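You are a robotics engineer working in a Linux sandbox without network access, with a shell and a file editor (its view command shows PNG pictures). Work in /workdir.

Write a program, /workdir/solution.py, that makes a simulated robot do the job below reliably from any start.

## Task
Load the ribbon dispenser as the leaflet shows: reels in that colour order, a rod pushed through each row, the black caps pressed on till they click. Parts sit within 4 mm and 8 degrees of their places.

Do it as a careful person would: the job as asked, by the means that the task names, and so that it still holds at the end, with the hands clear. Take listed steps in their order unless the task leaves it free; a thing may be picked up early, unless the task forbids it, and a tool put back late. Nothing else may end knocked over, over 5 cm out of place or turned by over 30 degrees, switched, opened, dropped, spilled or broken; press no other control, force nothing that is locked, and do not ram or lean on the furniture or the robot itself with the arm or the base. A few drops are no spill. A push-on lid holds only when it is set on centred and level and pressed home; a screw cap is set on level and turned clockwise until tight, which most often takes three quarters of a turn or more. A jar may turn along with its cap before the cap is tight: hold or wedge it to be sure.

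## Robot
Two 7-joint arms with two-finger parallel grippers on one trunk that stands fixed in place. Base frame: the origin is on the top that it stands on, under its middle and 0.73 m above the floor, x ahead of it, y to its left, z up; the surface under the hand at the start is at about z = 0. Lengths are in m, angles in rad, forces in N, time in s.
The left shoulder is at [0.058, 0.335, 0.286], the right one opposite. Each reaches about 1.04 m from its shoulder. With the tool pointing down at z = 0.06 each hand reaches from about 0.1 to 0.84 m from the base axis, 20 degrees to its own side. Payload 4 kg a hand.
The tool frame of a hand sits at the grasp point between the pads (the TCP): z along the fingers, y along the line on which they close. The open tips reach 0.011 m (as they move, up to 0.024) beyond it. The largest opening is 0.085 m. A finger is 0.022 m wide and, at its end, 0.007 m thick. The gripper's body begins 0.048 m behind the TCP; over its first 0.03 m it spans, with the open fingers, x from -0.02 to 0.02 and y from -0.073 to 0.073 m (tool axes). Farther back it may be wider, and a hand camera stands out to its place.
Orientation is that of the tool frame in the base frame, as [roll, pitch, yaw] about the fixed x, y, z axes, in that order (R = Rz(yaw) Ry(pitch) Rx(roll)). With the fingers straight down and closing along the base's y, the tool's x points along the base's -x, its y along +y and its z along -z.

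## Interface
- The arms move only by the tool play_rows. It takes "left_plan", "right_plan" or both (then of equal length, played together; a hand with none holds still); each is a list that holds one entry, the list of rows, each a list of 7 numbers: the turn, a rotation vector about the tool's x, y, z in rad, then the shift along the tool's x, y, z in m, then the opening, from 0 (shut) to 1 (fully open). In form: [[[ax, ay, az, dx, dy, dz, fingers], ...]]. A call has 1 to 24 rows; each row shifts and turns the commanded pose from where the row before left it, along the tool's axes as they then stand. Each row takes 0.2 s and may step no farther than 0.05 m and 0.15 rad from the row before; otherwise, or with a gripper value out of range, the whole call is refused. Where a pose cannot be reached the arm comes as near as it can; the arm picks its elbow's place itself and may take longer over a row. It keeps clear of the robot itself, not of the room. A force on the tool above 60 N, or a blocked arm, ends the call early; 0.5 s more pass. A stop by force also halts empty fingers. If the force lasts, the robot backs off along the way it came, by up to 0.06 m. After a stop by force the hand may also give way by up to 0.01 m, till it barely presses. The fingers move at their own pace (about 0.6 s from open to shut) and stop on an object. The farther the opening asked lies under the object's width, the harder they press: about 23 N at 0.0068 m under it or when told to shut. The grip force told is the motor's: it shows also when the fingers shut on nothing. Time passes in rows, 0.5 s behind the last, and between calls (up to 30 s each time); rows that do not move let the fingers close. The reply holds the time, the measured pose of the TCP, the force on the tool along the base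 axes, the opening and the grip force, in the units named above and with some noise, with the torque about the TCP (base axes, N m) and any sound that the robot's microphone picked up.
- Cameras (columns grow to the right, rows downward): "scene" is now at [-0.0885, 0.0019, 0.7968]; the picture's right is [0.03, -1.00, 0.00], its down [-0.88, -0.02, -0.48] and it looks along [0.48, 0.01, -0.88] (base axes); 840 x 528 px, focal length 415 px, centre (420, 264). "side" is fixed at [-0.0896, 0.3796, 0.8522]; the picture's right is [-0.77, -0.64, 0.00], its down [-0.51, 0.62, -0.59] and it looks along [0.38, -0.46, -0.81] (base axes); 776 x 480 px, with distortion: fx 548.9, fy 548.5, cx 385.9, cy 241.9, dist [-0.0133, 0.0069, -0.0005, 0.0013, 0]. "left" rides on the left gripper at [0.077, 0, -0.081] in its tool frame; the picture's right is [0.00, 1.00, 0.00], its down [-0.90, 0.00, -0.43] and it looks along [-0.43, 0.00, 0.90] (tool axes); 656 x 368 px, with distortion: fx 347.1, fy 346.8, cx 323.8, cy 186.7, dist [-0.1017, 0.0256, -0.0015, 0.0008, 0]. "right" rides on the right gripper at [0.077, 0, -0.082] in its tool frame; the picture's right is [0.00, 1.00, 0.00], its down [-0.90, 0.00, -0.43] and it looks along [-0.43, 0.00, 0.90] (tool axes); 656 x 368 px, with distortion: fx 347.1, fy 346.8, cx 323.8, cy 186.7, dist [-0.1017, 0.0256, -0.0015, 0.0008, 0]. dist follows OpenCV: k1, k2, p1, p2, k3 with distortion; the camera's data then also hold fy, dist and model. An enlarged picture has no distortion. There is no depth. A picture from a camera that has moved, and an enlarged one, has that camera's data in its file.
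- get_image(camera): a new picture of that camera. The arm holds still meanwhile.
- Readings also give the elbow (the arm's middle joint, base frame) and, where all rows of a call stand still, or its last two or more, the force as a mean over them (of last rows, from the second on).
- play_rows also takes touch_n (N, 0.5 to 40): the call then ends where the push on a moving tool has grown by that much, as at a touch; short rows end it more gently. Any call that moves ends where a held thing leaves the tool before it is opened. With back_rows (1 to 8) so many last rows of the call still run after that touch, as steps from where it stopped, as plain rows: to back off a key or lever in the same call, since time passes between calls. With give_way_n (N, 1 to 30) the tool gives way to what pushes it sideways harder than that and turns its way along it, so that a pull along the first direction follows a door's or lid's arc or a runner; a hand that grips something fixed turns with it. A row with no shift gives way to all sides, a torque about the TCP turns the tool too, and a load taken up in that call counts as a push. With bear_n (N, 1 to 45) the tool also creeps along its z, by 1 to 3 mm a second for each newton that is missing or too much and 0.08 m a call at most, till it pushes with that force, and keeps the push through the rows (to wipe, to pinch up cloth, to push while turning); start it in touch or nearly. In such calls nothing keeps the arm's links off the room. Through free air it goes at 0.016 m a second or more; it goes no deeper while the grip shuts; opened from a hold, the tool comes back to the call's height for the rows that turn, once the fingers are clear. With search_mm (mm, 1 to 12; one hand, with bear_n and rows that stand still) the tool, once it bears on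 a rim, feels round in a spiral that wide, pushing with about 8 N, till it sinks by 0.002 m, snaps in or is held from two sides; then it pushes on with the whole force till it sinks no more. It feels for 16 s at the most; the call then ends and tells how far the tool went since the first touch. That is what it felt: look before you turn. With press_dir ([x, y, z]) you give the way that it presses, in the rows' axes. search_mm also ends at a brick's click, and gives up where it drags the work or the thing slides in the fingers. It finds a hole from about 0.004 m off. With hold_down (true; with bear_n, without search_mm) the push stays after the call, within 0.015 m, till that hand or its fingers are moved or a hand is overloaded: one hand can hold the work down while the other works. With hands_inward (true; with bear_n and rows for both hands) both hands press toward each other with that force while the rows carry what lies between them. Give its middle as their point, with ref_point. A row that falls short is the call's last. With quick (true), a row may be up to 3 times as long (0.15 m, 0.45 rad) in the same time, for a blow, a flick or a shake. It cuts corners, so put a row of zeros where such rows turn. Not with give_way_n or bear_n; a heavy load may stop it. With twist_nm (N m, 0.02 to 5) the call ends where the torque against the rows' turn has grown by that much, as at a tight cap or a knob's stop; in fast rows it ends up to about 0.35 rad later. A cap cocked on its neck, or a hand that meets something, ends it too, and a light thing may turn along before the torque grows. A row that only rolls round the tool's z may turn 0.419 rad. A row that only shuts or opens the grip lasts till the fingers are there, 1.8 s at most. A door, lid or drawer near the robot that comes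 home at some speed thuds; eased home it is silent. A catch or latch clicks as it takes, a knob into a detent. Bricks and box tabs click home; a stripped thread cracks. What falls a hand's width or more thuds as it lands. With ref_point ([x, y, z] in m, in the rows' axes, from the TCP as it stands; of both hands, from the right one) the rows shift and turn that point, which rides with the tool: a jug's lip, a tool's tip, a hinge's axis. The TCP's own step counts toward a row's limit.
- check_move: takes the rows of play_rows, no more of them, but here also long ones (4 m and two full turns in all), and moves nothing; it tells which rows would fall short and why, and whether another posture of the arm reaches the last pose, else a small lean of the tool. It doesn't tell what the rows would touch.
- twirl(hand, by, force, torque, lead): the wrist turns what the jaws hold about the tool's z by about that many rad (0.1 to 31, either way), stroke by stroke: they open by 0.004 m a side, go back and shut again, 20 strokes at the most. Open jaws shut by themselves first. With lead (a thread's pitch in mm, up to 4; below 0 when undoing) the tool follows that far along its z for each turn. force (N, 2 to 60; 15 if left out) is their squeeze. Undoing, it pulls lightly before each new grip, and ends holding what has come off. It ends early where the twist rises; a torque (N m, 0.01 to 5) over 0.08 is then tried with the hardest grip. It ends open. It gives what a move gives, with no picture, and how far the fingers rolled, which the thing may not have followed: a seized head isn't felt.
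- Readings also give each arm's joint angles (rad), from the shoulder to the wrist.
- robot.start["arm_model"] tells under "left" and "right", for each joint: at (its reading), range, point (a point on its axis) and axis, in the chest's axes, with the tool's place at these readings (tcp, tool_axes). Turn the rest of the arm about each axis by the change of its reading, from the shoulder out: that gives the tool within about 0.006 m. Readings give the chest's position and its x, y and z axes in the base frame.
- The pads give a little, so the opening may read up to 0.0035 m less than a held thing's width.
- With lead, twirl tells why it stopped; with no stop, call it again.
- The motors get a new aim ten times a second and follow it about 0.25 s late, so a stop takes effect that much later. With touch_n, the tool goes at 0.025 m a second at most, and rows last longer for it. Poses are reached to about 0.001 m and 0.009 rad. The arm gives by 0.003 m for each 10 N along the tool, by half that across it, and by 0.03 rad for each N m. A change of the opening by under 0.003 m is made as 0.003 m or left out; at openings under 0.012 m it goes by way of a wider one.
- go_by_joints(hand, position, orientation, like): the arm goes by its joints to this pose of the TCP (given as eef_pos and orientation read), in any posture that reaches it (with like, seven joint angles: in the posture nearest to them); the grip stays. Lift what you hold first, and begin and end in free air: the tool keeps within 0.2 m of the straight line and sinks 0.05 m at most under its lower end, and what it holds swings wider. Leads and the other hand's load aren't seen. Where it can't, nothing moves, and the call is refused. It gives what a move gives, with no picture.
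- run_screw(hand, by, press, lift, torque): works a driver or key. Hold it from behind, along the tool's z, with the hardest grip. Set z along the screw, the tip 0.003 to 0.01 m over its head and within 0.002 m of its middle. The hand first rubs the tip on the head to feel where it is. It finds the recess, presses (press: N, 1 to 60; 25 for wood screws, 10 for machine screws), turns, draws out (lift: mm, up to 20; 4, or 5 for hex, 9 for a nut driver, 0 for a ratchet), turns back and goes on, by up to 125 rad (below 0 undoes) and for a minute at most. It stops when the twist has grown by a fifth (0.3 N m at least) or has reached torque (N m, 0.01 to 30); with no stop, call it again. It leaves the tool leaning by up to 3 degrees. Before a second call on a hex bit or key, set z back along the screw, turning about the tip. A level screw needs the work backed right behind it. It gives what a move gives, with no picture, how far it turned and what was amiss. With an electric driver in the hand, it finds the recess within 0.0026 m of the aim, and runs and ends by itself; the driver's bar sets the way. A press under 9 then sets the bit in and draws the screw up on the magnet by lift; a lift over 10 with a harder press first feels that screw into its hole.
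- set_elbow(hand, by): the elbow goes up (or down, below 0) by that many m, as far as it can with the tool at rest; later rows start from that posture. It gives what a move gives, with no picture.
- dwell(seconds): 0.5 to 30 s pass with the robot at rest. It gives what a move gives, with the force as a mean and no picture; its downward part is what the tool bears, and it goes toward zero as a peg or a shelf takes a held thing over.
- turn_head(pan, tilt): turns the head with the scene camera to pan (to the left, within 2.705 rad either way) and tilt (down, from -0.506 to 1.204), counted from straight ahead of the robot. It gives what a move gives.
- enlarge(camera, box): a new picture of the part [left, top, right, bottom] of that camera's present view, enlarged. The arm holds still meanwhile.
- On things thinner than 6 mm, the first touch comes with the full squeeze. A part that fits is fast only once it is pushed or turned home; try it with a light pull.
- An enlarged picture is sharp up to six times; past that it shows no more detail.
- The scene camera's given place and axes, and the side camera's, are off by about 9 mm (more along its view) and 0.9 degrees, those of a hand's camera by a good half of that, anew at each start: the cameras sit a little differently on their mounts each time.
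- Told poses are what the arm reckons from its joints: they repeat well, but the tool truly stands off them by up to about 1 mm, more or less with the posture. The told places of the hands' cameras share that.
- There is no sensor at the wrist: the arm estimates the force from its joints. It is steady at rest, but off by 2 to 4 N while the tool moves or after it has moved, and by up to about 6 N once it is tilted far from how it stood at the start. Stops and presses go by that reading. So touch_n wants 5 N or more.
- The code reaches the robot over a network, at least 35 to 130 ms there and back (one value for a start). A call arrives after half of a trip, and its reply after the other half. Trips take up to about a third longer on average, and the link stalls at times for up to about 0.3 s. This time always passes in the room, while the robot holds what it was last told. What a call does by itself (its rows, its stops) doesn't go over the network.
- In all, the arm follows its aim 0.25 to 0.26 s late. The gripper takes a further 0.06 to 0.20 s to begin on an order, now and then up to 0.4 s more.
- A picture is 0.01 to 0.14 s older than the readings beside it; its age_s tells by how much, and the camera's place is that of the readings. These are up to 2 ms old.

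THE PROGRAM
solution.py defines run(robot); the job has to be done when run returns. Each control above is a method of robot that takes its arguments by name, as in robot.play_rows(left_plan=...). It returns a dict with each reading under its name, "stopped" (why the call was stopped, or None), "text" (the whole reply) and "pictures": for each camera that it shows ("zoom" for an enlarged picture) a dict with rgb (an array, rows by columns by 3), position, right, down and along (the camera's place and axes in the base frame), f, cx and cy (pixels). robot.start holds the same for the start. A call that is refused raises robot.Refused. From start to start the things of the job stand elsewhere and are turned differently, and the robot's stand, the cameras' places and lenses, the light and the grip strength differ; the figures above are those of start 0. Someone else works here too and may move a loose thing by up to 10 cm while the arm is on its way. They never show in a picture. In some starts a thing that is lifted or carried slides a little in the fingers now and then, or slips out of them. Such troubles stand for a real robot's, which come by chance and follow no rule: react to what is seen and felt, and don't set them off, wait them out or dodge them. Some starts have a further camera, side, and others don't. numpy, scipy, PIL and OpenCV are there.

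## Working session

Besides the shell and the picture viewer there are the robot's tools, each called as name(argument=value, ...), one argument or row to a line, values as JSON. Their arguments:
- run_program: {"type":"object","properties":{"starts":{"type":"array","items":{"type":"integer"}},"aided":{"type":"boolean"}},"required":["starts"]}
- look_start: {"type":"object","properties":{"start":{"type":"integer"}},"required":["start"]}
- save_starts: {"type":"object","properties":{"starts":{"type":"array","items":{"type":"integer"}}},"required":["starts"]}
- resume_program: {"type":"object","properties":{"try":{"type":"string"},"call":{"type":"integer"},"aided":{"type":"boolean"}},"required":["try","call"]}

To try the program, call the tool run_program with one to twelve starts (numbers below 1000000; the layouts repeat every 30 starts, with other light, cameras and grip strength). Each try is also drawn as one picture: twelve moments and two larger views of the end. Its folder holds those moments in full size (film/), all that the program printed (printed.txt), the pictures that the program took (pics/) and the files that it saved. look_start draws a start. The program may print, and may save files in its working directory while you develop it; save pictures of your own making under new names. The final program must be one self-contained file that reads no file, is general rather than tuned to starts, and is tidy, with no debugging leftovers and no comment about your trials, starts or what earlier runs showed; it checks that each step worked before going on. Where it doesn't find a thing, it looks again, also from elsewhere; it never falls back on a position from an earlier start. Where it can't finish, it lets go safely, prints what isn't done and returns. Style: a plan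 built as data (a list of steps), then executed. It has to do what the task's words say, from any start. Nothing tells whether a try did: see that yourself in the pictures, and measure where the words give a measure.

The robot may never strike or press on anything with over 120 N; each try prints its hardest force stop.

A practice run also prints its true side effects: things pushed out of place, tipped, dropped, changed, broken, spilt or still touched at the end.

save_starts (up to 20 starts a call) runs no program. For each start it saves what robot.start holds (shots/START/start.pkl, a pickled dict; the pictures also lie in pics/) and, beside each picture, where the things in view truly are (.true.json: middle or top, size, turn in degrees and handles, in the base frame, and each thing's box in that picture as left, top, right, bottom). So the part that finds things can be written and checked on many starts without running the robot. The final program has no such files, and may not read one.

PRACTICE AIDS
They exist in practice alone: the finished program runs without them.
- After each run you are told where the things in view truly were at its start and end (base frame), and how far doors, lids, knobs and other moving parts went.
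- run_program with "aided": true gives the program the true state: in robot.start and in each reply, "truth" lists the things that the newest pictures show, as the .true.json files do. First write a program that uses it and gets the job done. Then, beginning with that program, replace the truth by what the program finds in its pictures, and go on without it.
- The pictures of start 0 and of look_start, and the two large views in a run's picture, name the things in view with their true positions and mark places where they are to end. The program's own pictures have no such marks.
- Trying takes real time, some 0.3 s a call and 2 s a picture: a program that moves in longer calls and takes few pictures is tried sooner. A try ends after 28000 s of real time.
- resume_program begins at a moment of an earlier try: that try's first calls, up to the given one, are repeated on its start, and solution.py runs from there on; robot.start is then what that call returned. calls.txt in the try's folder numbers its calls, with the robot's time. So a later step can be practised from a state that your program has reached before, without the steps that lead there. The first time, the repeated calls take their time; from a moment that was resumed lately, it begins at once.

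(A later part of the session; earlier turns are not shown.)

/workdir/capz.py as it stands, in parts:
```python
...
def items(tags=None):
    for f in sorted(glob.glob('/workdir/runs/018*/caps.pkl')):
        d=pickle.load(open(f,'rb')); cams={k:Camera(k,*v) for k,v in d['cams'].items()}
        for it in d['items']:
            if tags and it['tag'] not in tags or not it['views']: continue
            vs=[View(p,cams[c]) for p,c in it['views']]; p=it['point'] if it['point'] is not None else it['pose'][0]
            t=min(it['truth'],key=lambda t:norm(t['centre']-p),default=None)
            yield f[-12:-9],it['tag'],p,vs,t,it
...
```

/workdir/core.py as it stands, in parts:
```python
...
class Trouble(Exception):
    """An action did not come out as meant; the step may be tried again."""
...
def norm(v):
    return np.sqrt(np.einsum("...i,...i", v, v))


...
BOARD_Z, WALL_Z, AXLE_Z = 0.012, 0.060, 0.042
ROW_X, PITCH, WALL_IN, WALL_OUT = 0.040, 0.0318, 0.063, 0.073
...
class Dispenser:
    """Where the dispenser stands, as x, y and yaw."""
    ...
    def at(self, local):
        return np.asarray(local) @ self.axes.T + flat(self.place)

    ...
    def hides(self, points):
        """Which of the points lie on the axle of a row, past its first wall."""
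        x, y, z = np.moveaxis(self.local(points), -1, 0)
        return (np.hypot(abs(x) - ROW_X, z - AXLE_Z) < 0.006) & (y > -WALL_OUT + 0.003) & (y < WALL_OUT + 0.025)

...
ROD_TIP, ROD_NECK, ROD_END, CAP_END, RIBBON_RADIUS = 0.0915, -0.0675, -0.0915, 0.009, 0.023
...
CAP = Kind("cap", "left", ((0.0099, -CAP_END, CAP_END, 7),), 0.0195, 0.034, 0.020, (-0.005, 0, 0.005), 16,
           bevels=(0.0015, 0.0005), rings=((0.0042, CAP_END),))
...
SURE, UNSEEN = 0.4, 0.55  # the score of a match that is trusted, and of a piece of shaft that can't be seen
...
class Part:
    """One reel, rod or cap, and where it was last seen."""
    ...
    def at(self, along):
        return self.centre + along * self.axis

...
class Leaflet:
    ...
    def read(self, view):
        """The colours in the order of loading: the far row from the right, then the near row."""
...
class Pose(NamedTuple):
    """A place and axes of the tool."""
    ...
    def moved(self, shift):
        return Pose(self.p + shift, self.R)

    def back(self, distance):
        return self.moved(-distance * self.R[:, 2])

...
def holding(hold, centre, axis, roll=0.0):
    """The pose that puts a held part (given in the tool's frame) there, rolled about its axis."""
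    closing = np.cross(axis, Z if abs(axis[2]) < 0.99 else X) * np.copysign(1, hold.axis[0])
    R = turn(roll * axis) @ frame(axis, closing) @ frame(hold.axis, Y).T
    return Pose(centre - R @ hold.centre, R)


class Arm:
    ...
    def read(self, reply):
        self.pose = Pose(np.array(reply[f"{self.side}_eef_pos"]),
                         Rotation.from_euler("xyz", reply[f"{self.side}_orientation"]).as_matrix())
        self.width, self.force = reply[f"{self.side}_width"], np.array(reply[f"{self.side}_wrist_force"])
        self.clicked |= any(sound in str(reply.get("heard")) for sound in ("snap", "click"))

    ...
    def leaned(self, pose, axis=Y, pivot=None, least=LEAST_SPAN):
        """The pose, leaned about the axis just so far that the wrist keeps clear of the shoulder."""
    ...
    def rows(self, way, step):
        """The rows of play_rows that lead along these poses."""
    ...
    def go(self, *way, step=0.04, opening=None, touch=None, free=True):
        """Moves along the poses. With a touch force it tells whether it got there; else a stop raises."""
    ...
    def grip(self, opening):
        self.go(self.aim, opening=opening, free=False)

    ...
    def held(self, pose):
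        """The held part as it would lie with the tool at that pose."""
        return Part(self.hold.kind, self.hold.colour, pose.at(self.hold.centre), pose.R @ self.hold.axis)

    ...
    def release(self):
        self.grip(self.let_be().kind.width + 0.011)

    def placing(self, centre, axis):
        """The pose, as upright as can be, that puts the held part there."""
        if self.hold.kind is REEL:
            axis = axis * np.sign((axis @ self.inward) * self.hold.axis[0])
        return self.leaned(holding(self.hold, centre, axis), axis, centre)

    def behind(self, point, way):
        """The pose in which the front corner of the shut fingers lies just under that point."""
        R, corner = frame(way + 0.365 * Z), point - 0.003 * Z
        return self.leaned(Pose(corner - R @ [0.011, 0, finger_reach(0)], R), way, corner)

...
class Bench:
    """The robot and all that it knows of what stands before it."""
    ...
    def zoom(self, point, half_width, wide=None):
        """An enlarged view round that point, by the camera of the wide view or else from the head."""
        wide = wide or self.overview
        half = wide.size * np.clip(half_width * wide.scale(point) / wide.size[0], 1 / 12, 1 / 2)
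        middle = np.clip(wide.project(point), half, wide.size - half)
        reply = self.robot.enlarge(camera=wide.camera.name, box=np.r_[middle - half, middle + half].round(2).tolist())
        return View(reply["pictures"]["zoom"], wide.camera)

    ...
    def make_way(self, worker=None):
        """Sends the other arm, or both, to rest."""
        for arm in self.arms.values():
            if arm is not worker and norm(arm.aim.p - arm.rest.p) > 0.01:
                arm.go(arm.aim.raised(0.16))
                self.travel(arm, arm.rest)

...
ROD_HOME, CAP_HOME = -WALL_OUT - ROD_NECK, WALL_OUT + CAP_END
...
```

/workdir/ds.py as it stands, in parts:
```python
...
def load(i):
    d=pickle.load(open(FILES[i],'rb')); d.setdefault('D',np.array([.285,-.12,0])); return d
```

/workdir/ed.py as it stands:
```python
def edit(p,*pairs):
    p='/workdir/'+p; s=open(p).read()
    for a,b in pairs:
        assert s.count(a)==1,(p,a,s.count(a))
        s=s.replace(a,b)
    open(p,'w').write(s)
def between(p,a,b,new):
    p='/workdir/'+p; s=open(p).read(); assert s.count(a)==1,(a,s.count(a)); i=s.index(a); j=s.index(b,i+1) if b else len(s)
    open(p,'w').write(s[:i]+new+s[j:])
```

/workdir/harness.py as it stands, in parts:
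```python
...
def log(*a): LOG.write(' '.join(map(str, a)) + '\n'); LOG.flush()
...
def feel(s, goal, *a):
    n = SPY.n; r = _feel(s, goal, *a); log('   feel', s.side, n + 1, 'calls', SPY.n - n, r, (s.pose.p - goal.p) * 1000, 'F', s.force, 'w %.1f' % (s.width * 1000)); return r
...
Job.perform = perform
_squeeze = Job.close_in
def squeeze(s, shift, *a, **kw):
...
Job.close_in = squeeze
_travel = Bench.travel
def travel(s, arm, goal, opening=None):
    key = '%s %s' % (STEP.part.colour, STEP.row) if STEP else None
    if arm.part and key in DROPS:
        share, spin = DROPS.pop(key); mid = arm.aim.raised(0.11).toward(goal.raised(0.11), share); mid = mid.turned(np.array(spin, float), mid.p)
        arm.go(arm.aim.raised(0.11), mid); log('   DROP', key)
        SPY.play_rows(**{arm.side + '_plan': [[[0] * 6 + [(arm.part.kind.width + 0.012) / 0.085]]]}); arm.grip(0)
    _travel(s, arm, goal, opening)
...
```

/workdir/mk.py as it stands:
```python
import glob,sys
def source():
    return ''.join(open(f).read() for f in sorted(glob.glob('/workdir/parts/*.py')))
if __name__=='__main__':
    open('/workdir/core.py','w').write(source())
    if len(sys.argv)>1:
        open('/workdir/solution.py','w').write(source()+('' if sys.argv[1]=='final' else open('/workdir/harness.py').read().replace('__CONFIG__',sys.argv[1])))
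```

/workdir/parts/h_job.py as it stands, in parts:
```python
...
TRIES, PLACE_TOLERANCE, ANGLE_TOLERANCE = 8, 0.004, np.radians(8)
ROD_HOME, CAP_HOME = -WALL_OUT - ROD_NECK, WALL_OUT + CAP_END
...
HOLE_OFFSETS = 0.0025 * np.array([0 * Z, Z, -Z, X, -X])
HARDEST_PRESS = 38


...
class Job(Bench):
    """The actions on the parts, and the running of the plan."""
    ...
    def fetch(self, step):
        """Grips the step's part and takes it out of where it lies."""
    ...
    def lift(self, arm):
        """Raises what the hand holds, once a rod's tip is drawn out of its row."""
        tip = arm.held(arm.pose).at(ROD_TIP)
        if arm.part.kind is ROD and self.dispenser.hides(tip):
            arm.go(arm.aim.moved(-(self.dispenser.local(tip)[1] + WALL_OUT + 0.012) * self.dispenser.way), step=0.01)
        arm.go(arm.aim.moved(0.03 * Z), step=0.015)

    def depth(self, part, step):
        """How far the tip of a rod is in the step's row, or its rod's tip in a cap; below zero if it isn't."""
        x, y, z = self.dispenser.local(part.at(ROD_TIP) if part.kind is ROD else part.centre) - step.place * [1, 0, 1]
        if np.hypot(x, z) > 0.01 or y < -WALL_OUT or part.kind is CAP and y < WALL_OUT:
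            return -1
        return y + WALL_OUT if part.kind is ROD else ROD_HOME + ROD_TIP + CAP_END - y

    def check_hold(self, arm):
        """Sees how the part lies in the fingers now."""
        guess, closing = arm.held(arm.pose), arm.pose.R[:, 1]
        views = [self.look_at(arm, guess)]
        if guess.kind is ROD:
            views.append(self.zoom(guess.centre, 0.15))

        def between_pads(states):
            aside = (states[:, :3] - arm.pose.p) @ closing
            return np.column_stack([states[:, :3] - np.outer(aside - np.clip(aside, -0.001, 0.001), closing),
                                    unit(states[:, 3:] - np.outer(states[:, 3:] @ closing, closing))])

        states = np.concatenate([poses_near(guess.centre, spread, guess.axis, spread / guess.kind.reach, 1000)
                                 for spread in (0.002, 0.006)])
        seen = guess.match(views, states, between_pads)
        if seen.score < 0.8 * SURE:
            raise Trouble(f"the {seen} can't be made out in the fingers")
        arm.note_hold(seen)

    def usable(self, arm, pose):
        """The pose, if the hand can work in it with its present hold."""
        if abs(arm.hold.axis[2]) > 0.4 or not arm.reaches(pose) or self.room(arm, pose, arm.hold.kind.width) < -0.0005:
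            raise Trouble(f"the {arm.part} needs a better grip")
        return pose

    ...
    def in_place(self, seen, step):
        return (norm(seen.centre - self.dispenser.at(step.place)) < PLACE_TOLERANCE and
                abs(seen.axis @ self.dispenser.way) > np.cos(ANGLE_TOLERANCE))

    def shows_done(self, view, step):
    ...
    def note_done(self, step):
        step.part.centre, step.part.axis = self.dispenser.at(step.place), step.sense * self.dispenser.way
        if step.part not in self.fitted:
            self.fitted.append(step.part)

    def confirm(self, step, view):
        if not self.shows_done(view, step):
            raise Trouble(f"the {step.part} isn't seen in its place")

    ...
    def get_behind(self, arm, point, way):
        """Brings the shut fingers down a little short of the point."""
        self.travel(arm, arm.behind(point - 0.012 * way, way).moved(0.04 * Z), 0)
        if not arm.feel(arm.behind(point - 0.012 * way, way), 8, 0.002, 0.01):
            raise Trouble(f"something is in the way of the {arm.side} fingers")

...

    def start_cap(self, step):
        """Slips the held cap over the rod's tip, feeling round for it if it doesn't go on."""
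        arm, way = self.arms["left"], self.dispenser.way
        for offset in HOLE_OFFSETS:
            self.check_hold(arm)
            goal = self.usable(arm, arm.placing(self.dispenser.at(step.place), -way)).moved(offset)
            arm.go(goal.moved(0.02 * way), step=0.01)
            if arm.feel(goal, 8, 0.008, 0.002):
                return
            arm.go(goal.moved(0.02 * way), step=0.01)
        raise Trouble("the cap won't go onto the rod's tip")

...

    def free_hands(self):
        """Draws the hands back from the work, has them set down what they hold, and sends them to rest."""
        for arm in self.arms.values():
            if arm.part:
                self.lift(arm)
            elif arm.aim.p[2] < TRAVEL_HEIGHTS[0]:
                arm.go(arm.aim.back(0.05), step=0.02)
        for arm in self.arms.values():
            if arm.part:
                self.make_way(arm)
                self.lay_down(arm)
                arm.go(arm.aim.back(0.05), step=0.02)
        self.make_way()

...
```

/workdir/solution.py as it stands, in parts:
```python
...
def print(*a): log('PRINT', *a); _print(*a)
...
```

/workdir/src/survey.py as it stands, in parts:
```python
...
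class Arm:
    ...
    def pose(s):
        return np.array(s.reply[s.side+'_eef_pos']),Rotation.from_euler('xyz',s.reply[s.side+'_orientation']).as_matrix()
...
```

```bash
cd /workdir && python3 - <<'E'
from ed import *
between('parts/h_job.py','    def start_cap(self, step):','    def free_hands(self):','''    def back_rod(self, step):
        """Sets the right hand's shut fingers against the head of the row's rod."""
        arm, way = self.arms["right"], self.dispenser.way
        head = self.dispenser.at([step.place[0], ROD_HOME + ROD_END, AXLE_Z])
        self.get_behind(arm, head, way)
        arm.feel(arm.behind(head + 0.005 * way, way), 7, 0.008, 0.002)

    def start_cap(self, step):
        """Takes the cap and slips it over the rod's tip, feeling round for that if it doesn't go on."""
        arm = self.fetch(step)
        way = self.dispenser.way
        on_tip = self.dispenser.at(step.place) + 0.004 * way
        self.travel(arm, self.usable(arm, arm.placing(on_tip, -way)).moved(0.016 * way))
        self.back_rod(step)
        for offset in HOLE_OFFSETS:
            self.check_hold(arm)
            goal = self.usable(arm, arm.placing(on_tip, -way)).moved(offset)
            arm.go(goal.moved(0.016 * way), step=0.01)
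            if arm.feel(goal.moved(-0.003 * way), 8, 0.007, 0.002):
                arm.release()
                arm.go(arm.aim.moved(0.045 * Z), step=0.02)
                return
            arm.go(goal.moved(0.016 * way), step=0.01)
        raise Trouble("the cap won't go onto the rod's tip")

    def move_both(self, goals, step):
        """Moves both hands at once, and tells whether that ran to its end."""
        plans = {f"{arm.side}_plan": arm.rows([goal] * 3, step) for arm, goal in goals.items()}
        count = max(map(len, plans.values()))
        reply = self.robot.play_rows(**{name: [rows + rows[-1:] * (count - len(rows))] for name, rows in plans.items()})
        for arm, goal in goals.items():
            arm.read(reply)
            arm.aim = arm.pose if reply["stopped"] else goal
        return not reply["stopped"]

    def squeeze(self):
        """Presses the hands together ever harder, a little past a click, and parts them. Tells how hard."""
        ways, hardest = {arm: arm.inward[1] * self.dispenser.way for arm in self.arms.values()}, 0
        for force in PRESSES:
            clicked = self.arms["left"].clicked
            lacks = {arm: np.clip(force + arm.force @ way, 0, 7) for arm, way in ways.items()}
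            done = self.move_both({arm: arm.aim.moved(GIVE * lacks[arm] * way) for arm, way in ways.items()}, 0.004)
            hardest = min(-arm.force @ way for arm, way in ways.items())
            if clicked or not done:
                break
        for distance in (0, 0.025):
            self.move_both({arm: arm.pose.moved(-distance * way) for arm, way in ways.items()}, 0.01)
        return hardest

    def press_cap(self, step):
        """Starts the cap on its rod, and presses it till it clicks while the other hand backs the rod."""
        cap, arm = step.part, self.arms["left"]
        arm.clicked = False
        if self.depth(cap, step) < 0:
            self.start_cap(step)
        else:
            self.back_rod(step)
        way, home = self.dispenser.way, self.dispenser.at(step.place + CAP_END * Y)
        self.get_behind(arm, home + ((cap.centre - home) @ way + CAP_END) * way, -way)
        arm.feel(arm.behind(home, -way), 8, 0.008, 0.002)
        home_already = self.squeeze() > 0.8 * PRESSES[-1] and step.tries > 2
        if not (arm.clicked or home_already):
            raise Trouble("the cap didn't click")
        self.note_done(step)
        self.free_hands()
        self.confirm(step, self.zoom(self.dispenser.at(AXLE_Z * Z), 0.16))

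''')
edit('parts/h_job.py',
('HARDEST_PRESS = 38\n','PRESSES = range(10, 41, 3)  # the rising forces on a cap, in newtons\nGIVE = 0.0004  # how far a pressing hand gives way for each newton\n'),
('''        if seen.score < 0.8 * SURE:
            raise Trouble(f"the {seen} can't''','''        if seen.score < 0.6 * SURE:
            raise Trouble(f"the {seen} can't'''),
('''        return (norm(seen.centre - self.dispenser.at(step.place)) < PLACE_TOLERANCE and
                abs(seen.axis @ self.dispenser.way) > np.cos(ANGLE_TOLERANCE))
''','''        """Whether the part was seen in its place. A cap that is there can only lie along its rod."""
        return (norm(seen.centre - self.dispenser.at(step.place)) < PLACE_TOLERANCE and
                (seen.kind is CAP or abs(seen.axis @ self.dispenser.way) > np.cos(ANGLE_TOLERANCE)))
'''))
s=open('harness.py').read()
i=s.index('_squeeze = Job.close_in'); j=s.index('_travel = Bench.travel')
s=s[:i]+'''_both = Job.move_both
def both(s, goals, step):
    r = _both(s, goals, step); L, R = s.arms['left'], s.arms['right']; log('   squeeze', r, L.clicked, L.force[1], R.force[1], 'y %.1f %.1f' % (L.pose.p[1] * 1000, R.pose.p[1] * 1000)); return r
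Job.move_both = both
'''+s[j:]
open('harness.py','w').write(s)
E
python3 mk.py '{}' && python3 -c "import solution" ; rm -f log.txt; grep -n "STEP black" runs/019_start17/log.txt runs/019_start11/log.txt
```

```text
runs/019_start17/log.txt:110:STEP black cap of the far row try 1 call 230 t 385.6 real 327 cpu 63
runs/019_start17/log.txt:140:STEP black cap of the near row try 1 call 268 t 451.0 real 418 cpu 81
runs/019_start17/log.txt:180:STEP black cap of the near row try 2 call 315 t 522.5 real 533 cpu 90
runs/019_start11/log.txt:108:STEP black cap of the far row try 1 call 226 t 390.1 real 324 cpu 62
runs/019_start11/log.txt:138:STEP black cap of the near row try 1 call 264 t 456.7 real 417 cpu 80
runs/019_start11/log.txt:156:STEP black cap of the near row try 2 call 287 t 501.1 real 467 cpu 91
```

```bash
cd /workdir && python3 - <<'E'
from ed import *
edit('parts/h_job.py',
('''        for arm in self.arms.values():
            if arm.part:
                self.lift(arm)
            elif''','''        for arm in self.arms.values():
            if arm.part and arm.part.kind is CAP and self.dispenser.hides(arm.held(arm.pose).centre):
                arm.release()
            if arm.part:
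                self.lift(arm)
            elif'''))
E
python3 mk.py "{'random':(1,1,1),'spin':0.15}"
```

```text
(no output)
```

run_program(
  starts=[17,11,2,3],
  aided=true,
)

```text
start 17: the program ran to its end; ended at 1295 s after 762 calls; force stops 0; side effects: none; picture: runs/020_start17/film.png
truly, at the start (base frame, m): green ribbon reel middle [0.242, 0.296, 0.036], turned 0.0 degrees; teal ribbon reel middle [0.337, 0.14, 0.036], turned 0.0 degrees; blue ribbon reel middle [0.242, 0.192, 0.036], turned 0.0 degrees; purple ribbon reel middle [0.337, 0.244, 0.036], turned 0.0 degrees; wooden rod middle [0.203, -0.238, 0.027], turned -157.0 degrees; pink ribbon reel middle [0.242, 0.244, 0.036], turned 0.0 degrees; red ribbon reel middle [0.337, 0.296, 0.036], turned 0.0 degrees; orange ribbon reel middle [0.242, 0.14, 0.036], turned 0.0 degrees; yellow ribbon reel middle [0.337, 0.192, 0.036], turned 0.0 degrees; wooden rod middle [0.161, -0.238, 0.027], turned -157.0 degrees; black end cap middle [0.172, 0.104, 0.022], turned 0.0 degrees; black end cap middle [0.172, 0.159, 0.022], turned 0.0 degrees; ribbon leaflet middle [0.553, 0.059, 0.133], turned -90.0 degrees; ribbon dispenser middle [0.285, -0.02, 0.036], turned -90.0 degrees; ribbon work board middle [0.275, -0.02, 0.013], turned -90.0 degrees
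truly, at the end (base frame, m): green ribbon reel middle [0.245, 0.028, 0.042], turned 180.0 degrees; teal ribbon reel middle [0.245, -0.004, 0.042], turned 0.0 degrees; blue ribbon reel middle [0.245, -0.036, 0.042], turned 0.0 degrees; purple ribbon reel middle [0.245, -0.067, 0.042], turned 0.0 degrees; wooden rod middle [0.324, -0.025, 0.041], turned -180.0 degrees; pink ribbon reel middle [0.325, 0.028, 0.042], turned -180.0 degrees; red ribbon reel middle [0.325, -0.004, 0.042], turned 0.0 degrees; orange ribbon reel middle [0.325, -0.035, 0.042], turned 0.0 degrees; yellow ribbon reel middle [0.325, -0.067, 0.042], turned 0.0 degrees; wooden rod middle [0.244, -0.026, 0.041], turned -180.0 degrees; black end cap middle [0.324, 0.064, 0.041], turned 180.0 degrees; black end cap middle [0.244, 0.063, 0.041], turned -177.0 degrees
green reel of the near row: the green reel slipped out of the fingers
green reel of the near row: the fingers did not shut on the green reel as they should
wood rod of the far row: the wood rod slipped out of the fingers
black cap of the near row: the black cap slipped out of the fingers
black cap of the near row: the cap didn't click
black cap of the near row: the left arm fell short of its aim
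black cap of the near row: the left arm fell short of its aim
black cap of the near row: the left arm fell short of its aim
black cap of the near row: the left arm fell short of its aim
black cap of the near row: the fingers can't get at the black cap
black cap of the near row: the left arm fell short of its aim
Stopped: the black cap of the near row failed 8 times
Not done: black cap of the near row

start 11: the program ran to its end; ended at 718 s after 402 calls; force stops 0; side effects: none; picture: runs/020_start11/film.png
truly, at the start (base frame, m): green ribbon reel middle [0.242, 0.296, 0.036], turned 0.0 degrees; teal ribbon reel middle [0.337, 0.14, 0.036], turned 0.0 degrees; blue ribbon reel middle [0.242, 0.192, 0.036], turned 0.0 degrees; purple ribbon reel middle [0.337, 0.244, 0.036], turned 0.0 degrees; wooden rod middle [0.203, -0.238, 0.027], turned -157.0 degrees; pink ribbon reel middle [0.242, 0.244, 0.036], turned 0.0 degrees; red ribbon reel middle [0.337, 0.296, 0.036], turned 0.0 degrees; orange ribbon reel middle [0.242, 0.14, 0.036], turned 0.0 degrees; yellow ribbon reel middle [0.337, 0.192, 0.036], turned 0.0 degrees; wooden rod middle [0.161, -0.238, 0.027], turned -157.0 degrees; black end cap middle [0.172, 0.104, 0.022], turned 0.0 degrees; black end cap middle [0.172, 0.159, 0.022], turned 0.0 degrees; ribbon leaflet middle [0.532, -0.029, 0.133], turned -89.0 degrees; ribbon dispenser middle [0.285, -0.02, 0.036], turned -90.0 degrees; ribbon work board middle [0.275, -0.02, 0.013], turned -90.0 degrees
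truly, at the end (base frame, m): green ribbon reel middle [0.245, 0.029, 0.042], turned -179.0 degrees; teal ribbon reel middle [0.246, -0.003, 0.042], turned 0.0 degrees; blue ribbon reel middle [0.246, -0.035, 0.042], turned 0.0 degrees; purple ribbon reel middle [0.245, -0.067, 0.042], turned 0.0 degrees; wooden rod middle [0.325, -0.025, 0.041], turned -180.0 degrees; pink ribbon reel middle [0.325, 0.029, 0.042], turned -180.0 degrees; red ribbon reel middle [0.326, -0.003, 0.042], turned 0.0 degrees; orange ribbon reel middle [0.326, -0.035, 0.042], turned 0.0 degrees; yellow ribbon reel middle [0.326, -0.067, 0.042], turned 0.0 degrees; wooden rod middle [0.245, -0.025, 0.041], turned -180.0 degrees; black end cap middle [0.325, 0.064, 0.041], turned 0.0 degrees; black end cap middle [0.245, 0.064, 0.041], turned -180.0 degrees
teal reel of the near row: the teal reel slipped out of the fingers
teal reel of the near row: the teal reel needs a better grip
wood rod of the near row: the wood rod slipped out of the fingers
black cap of the near row: the black cap slipped out of the fingers
Done: the dispenser is loaded.

start 2: the program ran to its end; ended at 269 s after 147 calls; force stops 0; side effects: rb purple is still touched; picture: runs/020_start2/film.png
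truly, at the start (base frame, m): green ribbon reel middle [0.242, 0.296, 0.036], turned 0.0 degrees; teal ribbon reel middle [0.337, 0.14, 0.036], turned 0.0 degrees; blue ribbon reel middle [0.242, 0.192, 0.036], turned 0.0 degrees; purple ribbon reel middle [0.337, 0.244, 0.036], turned 0.0 degrees; wooden rod middle [0.203, -0.238, 0.027], turned -157.0 degrees; pink ribbon reel middle [0.242, 0.244, 0.036], turned 0.0 degrees; red ribbon reel middle [0.337, 0.296, 0.036], turned 0.0 degrees; orange ribbon reel middle [0.242, 0.14, 0.036], turned 0.0 degrees; yellow ribbon reel middle [0.337, 0.192, 0.036], turned 0.0 degrees; wooden rod middle [0.161, -0.238, 0.027], turned -157.0 degrees; black end cap middle [0.172, 0.104, 0.022], turned 0.0 degrees; black end cap middle [0.172, 0.159, 0.022], turned 0.0 degrees; ribbon leaflet middle [0.558, 0.0, 0.133], turned -89.0 degrees; ribbon dispenser middle [0.285, -0.02, 0.036], turned -90.0 degrees; ribbon work board middle [0.275, -0.02, 0.013], turned -90.0 degrees
truly, at the end (base frame, m): green ribbon reel middle [0.242, 0.296, 0.036], turned 0.0 degrees; teal ribbon reel middle [0.336, 0.14, 0.036], turned -1.0 degrees; blue ribbon reel middle [0.242, 0.192, 0.036], turned 0.0 degrees; purple ribbon reel middle [0.304, -0.229, 0.08], turned 91.0 degrees; wooden rod middle [0.203, -0.238, 0.027], turned -170.0 degrees; pink ribbon reel middle [0.325, 0.028, 0.042], turned -180.0 degrees; red ribbon reel middle [0.326, -0.004, 0.042], turned 0.0 degrees; orange ribbon reel middle [0.326, -0.035, 0.042], turned 0.0 degrees; yellow ribbon reel middle [0.326, -0.067, 0.042], turned 0.0 degrees; wooden rod middle [0.161, -0.238, 0.027], turned -170.0 degrees; black end cap middle [0.172, 0.104, 0.022], turned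 0.0 degrees; black end cap middle [0.172, 0.159, 0.022], turned 0.0 degrees; ribbon dispenser middle [0.285, -0.02, 0.036], turned -90.0 degrees; ribbon work board middle [0.275, -0.02, 0.013], turned -90.0 degrees; ribbon leaflet middle [0.558, 0.0, 0.133], turned -89.0 degrees
purple reel of the near row: the purple reel slipped out of the fingers
purple reel of the near row: the purple reel needs a better grip
Once more: the left arm fell short of its aim
Once more: the left arm fell short of its aim
Stopped: the left arm fell short of its aim
Not done: purple reel of the near row, blue reel of the near row, teal reel of the near row, green reel of the near row, wood rod of the far row, wood rod of the near row, black cap of the far row, black cap of the near row

start 3: the program ran to its end; ended at 1282 s after 767 calls; force stops 0; side effects: none; picture: runs/020_start3/film.png
truly, at the start (base frame, m): green ribbon reel middle [0.292, 0.396, 0.036], turned 0.0 degrees; teal ribbon reel middle [0.387, 0.24, 0.036], turned 0.0 degrees; blue ribbon reel middle [0.292, 0.292, 0.036], turned 0.0 degrees; purple ribbon reel middle [0.387, 0.344, 0.036], turned 0.0 degrees; wooden rod middle [0.253, -0.138, 0.027], turned -157.0 degrees; pink ribbon reel middle [0.292, 0.344, 0.036], turned 0.0 degrees; red ribbon reel middle [0.387, 0.396, 0.036], turned 0.0 degrees; orange ribbon reel middle [0.292, 0.24, 0.036], turned 0.0 degrees; yellow ribbon reel middle [0.387, 0.292, 0.036], turned 0.0 degrees; wooden rod middle [0.211, -0.138, 0.027], turned -157.0 degrees; black end cap middle [0.222, 0.204, 0.022], turned 0.0 degrees; black end cap middle [0.222, 0.259, 0.022], turned 0.0 degrees; ribbon dispenser middle [0.335, 0.08, 0.036], turned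 -90.0 degrees; ribbon leaflet middle [0.596, 0.028, 0.133], turned -93.0 degrees; ribbon work board middle [0.325, 0.08, 0.013], turned -90.0 degrees
truly, at the end (base frame, m): green ribbon reel middle [0.296, 0.128, 0.042], turned 0.0 degrees; teal ribbon reel middle [0.295, 0.097, 0.042], turned 0.0 degrees; blue ribbon reel middle [0.295, 0.065, 0.042], turned -180.0 degrees; purple ribbon reel middle [0.295, 0.033, 0.042], turned -180.0 degrees; wooden rod middle [0.375, 0.075, 0.041], turned 180.0 degrees; pink ribbon reel middle [0.376, 0.128, 0.042], turned 0.0 degrees; red ribbon reel middle [0.375, 0.097, 0.042], turned 0.0 degrees; orange ribbon reel middle [0.375, 0.065, 0.042], turned 0.0 degrees; yellow ribbon reel middle [0.376, 0.033, 0.042], turned 0.0 degrees; wooden rod middle [0.295, 0.075, 0.041], turned -180.0 degrees; black end cap middle [0.375, 0.164, 0.041], turned 179.0 degrees; black end cap middle [0.336, 0.039, 0.034], turned -41.0 degrees
purple reel of the near row: the purple reel slipped out of the fingers
purple reel of the near row: the left arm fell short of its aim
Once more: the left arm fell short of its aim
wood rod of the far row: the wood rod slipped out of the fingers
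black cap of the far row: the black cap needs a better grip
Once more: the black cap slipped out of the fingers
black cap of the far row: the fingers can't get at the black cap
black cap of the far row: the fingers can't get at the black cap
black cap of the far row: the fingers can't get at the black cap
black cap of the far row: the black cap isn't seen in its place
black cap of the far row: not in its place after all
black cap of the far row: the black cap is nowhere to be seen
black cap of the far row: the left arm fell short of its aim
black cap of the far row: the fingers can't get at the black cap
Stopped: the black cap of the far row failed 8 times
Not done: black cap of the far row, black cap of the near row
```

```bash
cd /workdir; python3 rep.py 020 | cut -c1-260; echo; awk '/STEP purple/{p=1} p' runs/020_start2/log.txt | grep -v shows_done | cut -c1-200 | head -30
```

```text
020_start11 insp 32-72 33-67 33-74 hold 56-68 26-32 54-65 done 45 44 47 F0 feelF1 fit 59 70 80 76 snap 13.5 14.4 calls 402 t 717.6 real 738
     TROUBLE call 151 the teal reel slipped out of the fingers goal [275.2  44.2 109.8] off [-0.   0.1 -0.2] joints [0.49, 0.41, -0.26, 2.18, -0.32, 0.51, 0.99]
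     TROUBLE call 256 the wood rod slipped out of the fingers goal [ 236.8 -204.7  110.2] off [0.2 0.2 0.3] joints [0.33, 0.44, -0.49, 2.22, 0.3, 0.88, 0.69]
     TROUBLE call 348 the black cap slipped out of the fingers goal [187.3 147.8 109.9] off [-0.  -0.3  0.1] joints [-1.44, -0.69, -1.76, 2.3, -0.76, 1.1, 1.84]
020_start17 insp 46-67 31-64 19-65 hold 52-64 43-44 51-54 done 41 48 48 F0 feelF0 fit 44 12 20 59 snap 16.4 calls 762 t 1294.7 real 1376
     TROUBLE call 170 the green reel slipped out of the fingers goal [244.3 143.7 110. ] off [-0.3  0.4 -0.2] joints [0.37, 0.25, -0.39, 2.42, 0.06, 0.42, 0.75]
     TROUBLE call 222 the wood rod slipped out of the fingers goal [ 307.9 -212.1  110. ] off [-0.3  0.1  0.2] joints [0.14, 0.48, -0.3, 2.07, 0.06, 0.91, 1.36]
     TROUBLE call 336 the black cap slipped out of the fingers goal [186.9 145.9 110.3] off [ 0.5 -0.1 -0.7] joints [0.96, 0.2, -0.33, 2.53, 0.63, 0.48, -0.48]
     TROUBLE call 498 the left arm fell short of its aim goal [ 285.4 -349.4  288.2] off [ -23.8  357.8 -102.4] joints [3.06, -0.71, 1.64, 2.05, 0.8, 1.02, -1.06]
     TROUBLE call 510 the left arm fell short of its aim goal [147.7 102.5 104.2] off [ 5.7 30.   6.5] joints [3.06, -0.7, 1.62, 2.49, 0.88, 0.83, -0.19]
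     TROUBLE call 522 the left arm fell short of its aim goal [150.  102.1 104.2] off [ 4.9 37.7  6.2] joints [3.06, -0.71, 1.63, 2.47, 0.84, 0.86, 0.45]
     TROUBLE call 635 the left arm fell short of its aim goal [ 285.4 -349.4  288.2] off [ -20.4  383.2 -105.1] joints [3.06, -0.71, 1.6, 2.08, 0.85, 1.11, -0.42]
     TROUBLE call 756 the left arm fell short of its aim goal [232.2   9.6 104.2] off [-54.8 105.6   6.3] joints [3.06, -0.84, 1.61, 2.39, 0.91, 0.97, -1.11]
020_start2 insp 34-67 - - hold 56-65 - - done 40 - - F0 feelF0 fit 56 78 80 83 snap calls 147 t 269.1 real 240
     TROUBLE call 117 the purple reel slipped out of the fingers goal [294.5  99.1 110.3] off [-0.1  0.4 -0.3] joints [0.81, 0.48, 0.16, 1.99, -0.2, 0.89, 1.01]
     TROUBLE call 139 the left arm fell short of its aim goal [ 296.1 -229.8   69.8] off [-0.8  0.1 11.5] joints [1.78, 0.98, 0.45, 1.45, 0.57, 0.8, -1.94]
     TROUBLE call 141 the left arm fell short of its aim goal [ 296.1 -229.8   69.9] off [ 0.6 -0.1 22.3] joints [1.78, 0.97, 0.45, 1.43, 0.56, 0.84, -1.91]
     TROUBLE call 143 the left arm fell short of its aim goal [ 296.1 -229.8   70.1] off [-0.2 -0.1 18.3] joints [1.79, 0.98, 0.46, 1.44, 0.56, 0.82, -1.92]
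     TROUBLE call 145 the left arm fell short of its aim goal [ 296.1 -229.8   70. ] off [-0.2 -0.2 21. ] joints [1.79, 0.97, 0.47, 1.44, 0.56, 0.82, -1.92]
     TROUBLE call 146 the left arm fell short of its aim goal [ 295.9 -230.     0. ] off [-0.1  0.  91.1] joints [1.79, 0.97, 0.47, 1.44, 0.56, 0.82, -1.92]
020_start3 insp 52-70 35-64 22-62 hold 56-68 32-34 53-53 done 40 52 27 F2 feelF0 fit 35 83 83 79 snap 17.2 calls 767 t 1281.8 real 1309
     TROUBLE call 117 the purple reel slipped out of the fingers goal [295.5  32.3 110.4] off [-0.2  0.1 -0.2] joints [0.85, 0.43, -0.2, 2.1, 0.4, 0.59, 0.22]
     TROUBLE call 130 the left arm fell short of its aim goal [293.3  26.4  72.4] off [-5.6 -3.7 15.7] joints [1.0, 0.54, -0.17, 2.01, 0.52, 0.71, 0.05]
     TROUBLE call 131 the left arm fell short of its aim goal [277.8  15.6 136.6] off [  5.5   3.6 -15.6] joints [0.99, 0.48, -0.2, 1.97, 0.47, 0.81, 0.09]
     TROUBLE call 221 the wood rod slipped out of the fingers goal [ 322.1 -123.7  110.1] off [ 0.3 -0.3 -0. ] joints [0.76, 0.38, -0.13, 2.2, 0.48, 0.6, 0.47]
     TROUBLE call 297 the black cap slipped out of the fingers goal [303.5  14.3 110. ] off [-0.3 -0.3 -0.1] joints [1.1, 0.77, -0.13, 1.57, 0.43, 1.31, 0.35]
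     TROUBLE call 689 the left arm fell short of its aim goal [ 285.4 -349.4  288.2] off [  -0.2  380.  -105.8] joints [3.06, -0.67, 1.64, 2.09, 0.9, 1.06, -0.43]

STEP purple reel of the near row try 1 call 104 t 187.3 real 172 cpu 32
   inspect [106, 108] purple reel score 0.61 at [336.9 244.1  35.7] axis [-0.0, -1.0, 0.0] err [-0.1  0.1 -0.3] true yaw 0.0 tilt 90
   feel left 111 calls 1 True [0.4 0.1 0.3] F [-0.8  1.5  0.6] w 66.0
   fit [114] scene 0.75 [285.1 -19.6   1.1] ([0.285, -0.02, 0.036], -90.0)
   DROP purple near
   TROUBLE call 117 the purple reel slipped out of the fingers goal [294.5  99.1 110.3] off [-0.1  0.4 -0.3] joints [0.81, 0.48, 0.16, 1.99, -0.2, 0.89, 1.01] 
PRINT purple reel of the near row: the purple reel slipped out of the fingers
   fit [120] scene 0.72 [285.1 -19.6   1. ] 
STEP purple reel of the near row try 2 call 121 t 211.5 real 195 cpu 37
   inspect [123, 125] purple reel score 0.34 at [290.6 124.   44.5] axis [-0.14, 0.04, -0.99] err [ 3.6 -9.  14.5] true yaw 87.0 tilt 180
   sightings [126] purple reel 0.68[287 134  28]
   inspect [128, 130] purple reel score 0.66 at [287.3 133.1  29.2] axis [0.02, 0.0, -1.0] err [ 0.3  0.1 -0.8] true yaw 87.0 tilt 180
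   feel left 134 calls 1 True [-0.2 -0.1 -0.1] F [2.1 2.4 4.5] w 66.0
   fit [137] scene 0.73 [285.1 -19.6   0.5] ([0.285, -0.02, 0.036], -90.0)
PRINT purple reel of the near row: the purple reel needs a better grip
   TROUBLE call 139 the left arm fell short of its aim goal [ 296.1 -229.8   69.8] off [-0.8  0.1 11.5] joints [1.78, 0.98, 0.45, 1.45, 0.57, 0.8, -1.94] 
PRINT Once more: the left arm fell short of its aim
   TROUBLE call 141 the left arm fell short of its aim goal [ 296.1 -229.8   69.9] off [ 0.6 -0.1 22.3] joints [1.78, 0.97, 0.45, 1.43, 0.56, 0.84, -1.91] 
PRINT Once more: the left arm fell short of its aim
   TROUBLE call 143 the left arm fell short of its aim goal [ 296.1 -229.8   70.1] off [-0.2 -0.1 18.3] joints [1.79, 0.98, 0.46, 1.44, 0.56, 0.82, -1.92] 
   TROUBLE call 145 the left arm fell short of its aim goal [ 296.1 -229.8   70. ] off [-0.2 -0.2 21. ] joints [1.79, 0.97, 0.47, 1.44, 0.56, 0.82, -1.92] 
   TROUBLE call 146 the left arm fell short of its aim goal [ 295.9 -230.     0. ] off [-0.1  0.  91.1] joints [1.79, 0.97, 0.47, 1.44, 0.56, 0.82, -1.92] 
PRINT Stopped: the left arm fell short of its aim
PRINT Not done: purple reel of the near row, blue reel of the near row, teal reel of the near row, green reel of the near row, wood rod of the far row, wood rod of the near row, black cap of the far r
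END calls 147 t 269.1 real 240
```

```bash
cd /workdir && grep -l check_move runs/*/calls.txt | head -3; awk '/STEP black cap of the far/{p=1} p' runs/020_start3/log.txt | grep -v 'shows_done.*True' | cut -c1-170 | head -24; echo; awk '/STEP black cap of the near/{p=1} p' runs/020_start17/log.txt | grep -v 'shows_done.*True' | cut -c1-170 | head -60
```

```text
runs/005_start0/calls.txt
STEP black cap of the far row try 1 call 279 t 479.2 real 446 cpu 86
   sightings [280, 281] black cap 0.52[217 256  28] 0.46[205 -84  28] 0.45[217 202  28] 0.41[260 -12  28]
   sightings [280, 281] black cap 0.51[217 256  28] 0.45[217 202  28] 0.44[205 -84  28] 0.42[192  33  28]
   inspect [284, 287] black cap score 0.62 at [221.2 258.6  20.9] axis [-0.0, -1.0, 0.03] err [-0.8 -0.4 -1.1] true yaw 0.0 tilt 90
   feel left 290 calls 1 True [ 0.  -0.1  0.2] F [-2.   1.7  3.1] w 34.3
   fit [293] scene 0.51 [334.7  80.1  -0.4] ([0.335, 0.08, 0.036], -90.0)
PRINT black cap of the far row: the black cap needs a better grip
   DROP black far
   TROUBLE call 297 the black cap slipped out of the fingers goal [303.5  14.3 110. ] off [-0.3 -0.3 -0.1] joints [1.1, 0.77, -0.13, 1.57, 0.43, 1.31, 0.35] 
PRINT Once more: the black cap slipped out of the fingers
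   fit [301] scene 0.51 [334.7  80.   -0.1] 
STEP black cap of the far row try 2 call 302 t 522.7 real 496 cpu 105
   inspect [305, 308] black cap score 0.36 at [320.1  18.7  86.5] axis [0.01, 0.97, 0.24] err [-15.9 -20.3  52.5] true yaw -42.0 tilt 133
   sightings [309] black cap 0.39[343  35  28] 0.38[358  -6  28] 0.36[271 -14  28] 0.34[313  -5  28]
   inspect [312, 315] black cap score 0.47 at [336.6  38.6  32.5] axis [0.33, -0.61, 0.72] err [ 0.6 -0.4 -1.5] true yaw -42.0 tilt 133
PRINT black cap of the far row: the fingers can't get at the black cap
   fit [319] scene 0.51 [334.7  80.1  -0.4] 
STEP black cap of the far row try 3 call 320 t 560.4 real 538 cpu 122
   inspect [323, 326] black cap score 0.55 at [341.3  32.9  36. ] axis [-0.1, -0.25, 0.96] err [ 5.3 -6.1  2. ] true yaw -42.0 tilt 133
PRINT black cap of the far row: the fingers can't get at the black cap
   fit [330] scene 0.50 [334.7  80.1  -0.3] 
STEP black cap of the far row try 4 call 331 t 587.1 real 568 cpu 136
   inspect [334, 337] black cap score 0.57 at [341.2  33.6  35.1] axis [-0.05, -0.25, 0.97] err [ 5.2 -5.4  1.1] true yaw -42.0 tilt 133
PRINT black cap of the far row: the fingers can't get at the black cap

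STEP black cap of the near row try 1 call 321 t 559.7 real 563 cpu 103
   inspect [324, 327] black cap score 0.65 at [171.3 157.8  21. ] axis [-0.0, -1.0, 0.04] err [-0.7 -1.2 -1. ] true yaw 0.0 tilt 90
   feel left 330 calls 1 True [ 0.2 -0.2  0.2] F [ 1.5  2.3 -0.1] w 33.6
   fit [333] scene 0.64 [284.3 -21.   -1.8] ([0.285, -0.019, 0.036], -90.0)
   DROP black near
   TROUBLE call 336 the black cap slipped out of the fingers goal [186.9 145.9 110.3] off [ 0.5 -0.1 -0.7] joints [0.96, 0.2, -0.33, 2.53, 0.63, 0.48, -0.48] 
PRINT black cap of the near row: the black cap slipped out of the fingers
   fit [339] scene 0.65 [284.4 -21.   -1.8] 
STEP black cap of the near row try 2 call 340 t 584.5 real 591 cpu 112
   inspect [343, 346] black cap score 0.32 at [210.2 130.9  93.9] axis [-0.02, 0.98, 0.21] err [ 22.2 -45.1  71.9] true yaw 9.0 tilt 90
   sightings [347] black cap 0.71[186 174  28] 0.39[325 131  28] 0.37[291  26  28] 0.32[273 137  28]
   inspect [350, 353] black cap score 0.59 at [187.4 175.8  19.9] axis [-0.15, 0.98, 0.12] err [-0.6 -0.2 -2.1] true yaw 9.0 tilt 90
   feel left 356 calls 1 True [-0.3  0.   0.9] F [-1.1  0.7  3.3] w 33.3
   fit [359] scene 0.61 [284.4 -21.   -1.7] ([0.285, -0.019, 0.036], -90.0)
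   feel right 363 calls 1 True [-0.3  0.2 -0.3] F [1.6 0.9 2.7] w 0.0
   feel right 364 calls 1 True [ 0.5 -2.7 -0.3] F [ 1.9 -5.5  0.4] w 0.0
   check_hold [366] black cap score 0.51 at [244.6  79.8  43.3] axis [-0.0, -0.99, -0.11] err [ 0.6 -0.2 -0.7] true yaw 172.0 tilt 83
   feel left 368 calls 1 True [-0.4  2.3 -0.5] F [2.2 8.1 0.2] w 19.2
   feel left 373 calls 1 True [ 0.1 -0.7 -0.2] F [2.2 1.3 1.1] w 0.0
   feel left 374 calls 1 True [-0.8  3.7 -1. ] F [ 1.7  1.5 -0.2] w 0.0
   squeeze True False 6.0 -3.8 y 91.4 -134.5
   squeeze True False 11.4 -11.7 y 91.0 -133.9
   squeeze True False 14.5 -15.9 y 90.4 -133.8
   squeeze True False 17.7 -17.7 y 90.0 -133.7
   squeeze True False 22.1 -23.0 y 89.9 -133.5
   squeeze True False 25.0 -25.7 y 89.9 -133.5
   squeeze True False 27.1 -25.7 y 89.8 -133.5
   squeeze True False 31.7 -30.6 y 89.7 -133.4
   squeeze True False 34.2 -35.3 y 89.7 -133.4
   squeeze True False 36.2 -35.3 y 89.7 -133.4
   squeeze True False 38.2 -40.0 y 89.6 -133.3
   squeeze True False 2.2 1.0 y 89.6 -136.0
   squeeze True False 1.6 4.3 y 114.4 -163.5
PRINT black cap of the near row: the cap didn't click
   fit [394] scene 0.60 [284.2 -20.7  -1.6] 
STEP black cap of the near row try 3 call 395 t 676.2 real 742 cpu 125
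   inspect [398, 401] black cap score 0.38 at [244.   67.6  41.3] axis [0.02, 0.95, 0.31] err [0.  4.6 0.3] true yaw -177.0 tilt 91
   sightings [402] black cap 0.44[338  11  28] 0.42[232  14  28] 0.41[341 -69  28] 0.39[258 -29  28]
   inspect [405, 408] black cap score 0.39 at [332.9 -12.   23. ] axis [0.04, 0.99, 0.15] err [  8.9 -76.  -18. ] true yaw 180.0 tilt 90
   sightings [411, 412] black cap 0.45[143 153  28] 0.44[331  64  28] 0.42[233   8  28] 0.40[249  64  28]
   sightings [411, 412] black cap 0.44[331  64  28] 0.44[143 154  28] 0.43[233   8  28] 0.41[249  64  28]
   inspect [415, 418] black cap score 0.38 at [324.2  67.8  42.1] axis [0.01, 0.95, 0.31] err [0.2 3.8 1.1] true yaw 180.0 tilt 90
   inspect [421, 424] black cap score 0.29 at [148.6 161.2   5.1] axis [-1.0, -0.0, -0.04] err [-95.4  98.2 -35.9] true yaw -177.0 tilt 91
   inspect [427, 430] black cap score 0.47 at [234.3 -12.1  17.4] axis [-0.02, 0.99, 0.17] err [ -9.7 -75.1 -23.6] true yaw -177.0 tilt 91
   sightings [431, 432, 433, 434, 435, 436] black cap 0.61[ 688 -716   28] 0.48[ 137 -590   28] 0.44[437  90  28] 0.42[ 716 -796   28]
   inspect [439, 442] black cap score 0.29 at [467.1 107.9  17.5] axis [0.04, 0.92, 0.4] err [143.1  43.9 -23.5] true yaw 180.0 tilt 90
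   sightings [444] black cap 0.42[331  62  28] 0.42[248  62  28] 0.37[283  31  28] 0.36[323 136  28]
   inspect [447, 450] black cap score 0.32 at [340.   53.2  30.7] axis [0.06, 0.95, 0.3] err [ 16.  -10.8 -10.3] true yaw 180.0 tilt 90
   inspect [453, 456] black cap score 0.31 at [235.1  57.2  16.8] axis [-0.06, 1.0, 0.01] err [ -8.9  -5.8 -24.2] true yaw -177.0 tilt 91
   inspect [459, 462] black cap score 0.36 at [284.2  10.4  27.5] axis [0.01, 1.0, 0.08] err [ 40.2 -52.6 -13.5] true yaw -177.0 tilt 91
   sightings [464] black cap 0.41[ 354 -117   28] 0.36[ 167 -188   28] 0.36[ 171 -281   28] 0.35[302 -89  28]
   inspect [467, 470] black cap score 0.34 at [ 351.8 -113.7   14.9] axis [0.0, -0.91, -0.41] err [  27.8 -177.7  -26.1] true yaw 180.0 tilt 90
   inspect [473, 477] black cap score 0.34 at [ 161.3 -184.2    4.7] axis [-0.95, 0.08, -0.28] err [ -82.7 -247.2  -36.3] true yaw -177.0 tilt 91
   inspect [480, 483] black cap score 0.28 at [ 163.  -280.4   21.8] axis [-0.98, 0.01, 0.21] err [ -81.  -343.4  -19.2] true yaw -177.0 tilt 91
   sightings [485] black cap 0.42[280 294  28] 0.42[235 268  28]
   inspect [488, 491] black cap score 0.27 at [278.2 292.9  14.9] axis [-1.0, -0.03, -0.05] err [ 34.2 229.9 -26.1] true yaw -177.0 tilt 91
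   inspect [494, 497] black cap score 0.27 at [231.3 263.1  11.1] axis [-1.0, -0.0, -0.02] err [-12.7 200.1 -29.9] true yaw -177.0 tilt 91
   TROUBLE call 498 the left arm fell short of its aim goal [ 285.4 -349.4  288.2] off [ -23.8  357.8 -102.4] joints [3.06, -0.71, 1.64, 2.05, 0.8, 1.02, -1.06] 
PRINT black cap of the near row: the left arm fell short of its aim
   fit [501] scene 0.64 [284.2 -20.8  -1.9] 
```

```bash
cd /workdir && grep -h -B3 -A3 'heard snap' runs/020_start*/log.txt | cut -c1-60; sed -n '385,397p' runs/020_start17/calls.txt | cut -c1-100; ls shots | head -40 | tr '\n' ' '; grep -h check_move runs/005_start0/calls.txt | head -2 | cut -c1-300; grep -rh -i "would\|fall short" runs/005_start0/printed.txt | head -5 | cut -c1-500
```

```text
   feel left 320 calls 1 True [-0.2  1.4  0.1] F [ 0.2  2.8 
   squeeze True False 7.0 -8.0 y 91.6 -134.3
   squeeze True False 11.6 -10.6 y 91.0 -134.2
   call 323 heard snap stopped None
   squeeze True True 13.5 -13.7 y 90.3 -134.0
   squeeze True True 16.9 -18.2 y 90.3 -133.7
   squeeze True True 2.5 -2.1 y 90.7 -134.2
--
   feel left 387 calls 1 True [0.1 1.1 0.1] F [ 2.4  2.2 -0.
   squeeze True False 7.1 -6.7 y 91.8 -134.1
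   squeeze True False 11.8 -11.5 y 91.1 -134.0
   call 390 heard snap stopped None
   squeeze True True 14.4 -15.2 y 90.6 -133.4
   squeeze True True 17.5 -18.5 y 90.3 -133.3
   squeeze True True 2.4 -1.8 y 90.9 -134.0
--
   squeeze True False 9.8 -7.3 y 90.8 -135.4
   squeeze True False 12.7 -10.3 y 91.1 -134.7
   squeeze True False 14.1 -14.8 y 91.0 -134.3
   call 311 heard snap stopped None
   squeeze True True 16.4 -17.1 y 89.8 -134.2
   squeeze True True 20.1 -21.9 y 89.7 -133.9
   squeeze True True 3.4 -1.3 y 90.9 -134.6
--
   squeeze True False 9.4 -7.1 y 191.2 -36.3
   squeeze True False 13.1 -11.6 y 191.4 -35.8
   squeeze True False 14.4 -14.2 y 190.8 -35.6
   call 387 heard snap stopped None
   squeeze True True 17.2 -17.0 y 190.6 -34.7
   squeeze True True 20.9 -22.3 y 190.6 -34.5
   squeeze True True 5.2 -3.3 y 190.9 -35.2
385 662.2 s play_rows
386 663.6 s play_rows
387 665.2 s play_rows
388 666.3 s play_rows
389 667.5 s play_rows
390 668.5 s play_rows
391 671.9 s play_rows
392 672.8 s play_rows
393 676.2 s play_rows
394 676.3 s enlarge
395 676.4 s enlarge
396 688.8 s play_rows
397 688.9 s get_image
0 1 10 11 12 13 14 15 16 17 18 19 2 20 21 22 23 24 25 26 27 28 29 3 4 5 6 7 8 9 71 55.7 s check_move
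```

```bash
cd /workdir && cat > exp_tail.py <<'E'

import pickle
np.set_printoptions(precision=1, suppress=True, linewidth=200)
def run(robot):
    st = pickle.load(open('/workdir/shots/17/start.pkl','rb')) if False else None
    print('arm_model' in robot.start)
    if 'arm_model' not in robot.start: robot.start['arm_model'] = MODEL
    job = Job(robot); job.dispenser = Dispenser([0.2843,-0.0208,0]); L = job.arms['left']; R = job.arms['right']
    # what check_move says
    for goal in (Pose(np.array([0.296,-0.23,0.07]), L.rest.R), Pose(np.array([0.172,0.159,0.04]), L.rest.R)):
        r = robot.check_move(left_plan=[[[0,0,0,*((goal.p-L.aim.p)@L.aim.R).tolist(),1]]])
        print({k:v for k,v in r.items() if k!='pictures'})
    for x in (-ROW_X, ROW_X):
        c = job.dispenser.at([x, CAP_HOME+0.001, AXLE_Z])
        hold = Part(CAP,'black',np.array([0.006,0,0.020]),X)
        pose = L.leaned(holding(hold,c,-Y),-Y,c)
        job.travel(L, pose.back(0.05), 0.034); L.go(pose, step=0.01); L.grip(0); print('w',L.width,L.force,L.pose.p*1000)
        for k in range(7):
            L.go(L.aim.moved(0.001*Y), L.aim.moved(0.001*Y), L.aim.moved(0.001*Y), free=False); print(x,k,L.force,L.pose.p*1000)
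            if abs(L.force[1])>9: break
        L.go(L.pose,free=False); L.grip(0.034); L.go(L.aim.back(0.05))
    job.make_way()
E
python3 - <<'E'
import pickle,json
s=pickle.load(open('/workdir/shots/17/start.pkl','rb'))
import numpy as np
open('/workdir/model.txt','w').write('\nMODEL='+json.dumps(s['arm_model'],default=lambda a:np.asarray(a).tolist())+'\n')
E
cat core.py model.txt exp_tail.py > solution.py
```

```text
(no output)
```

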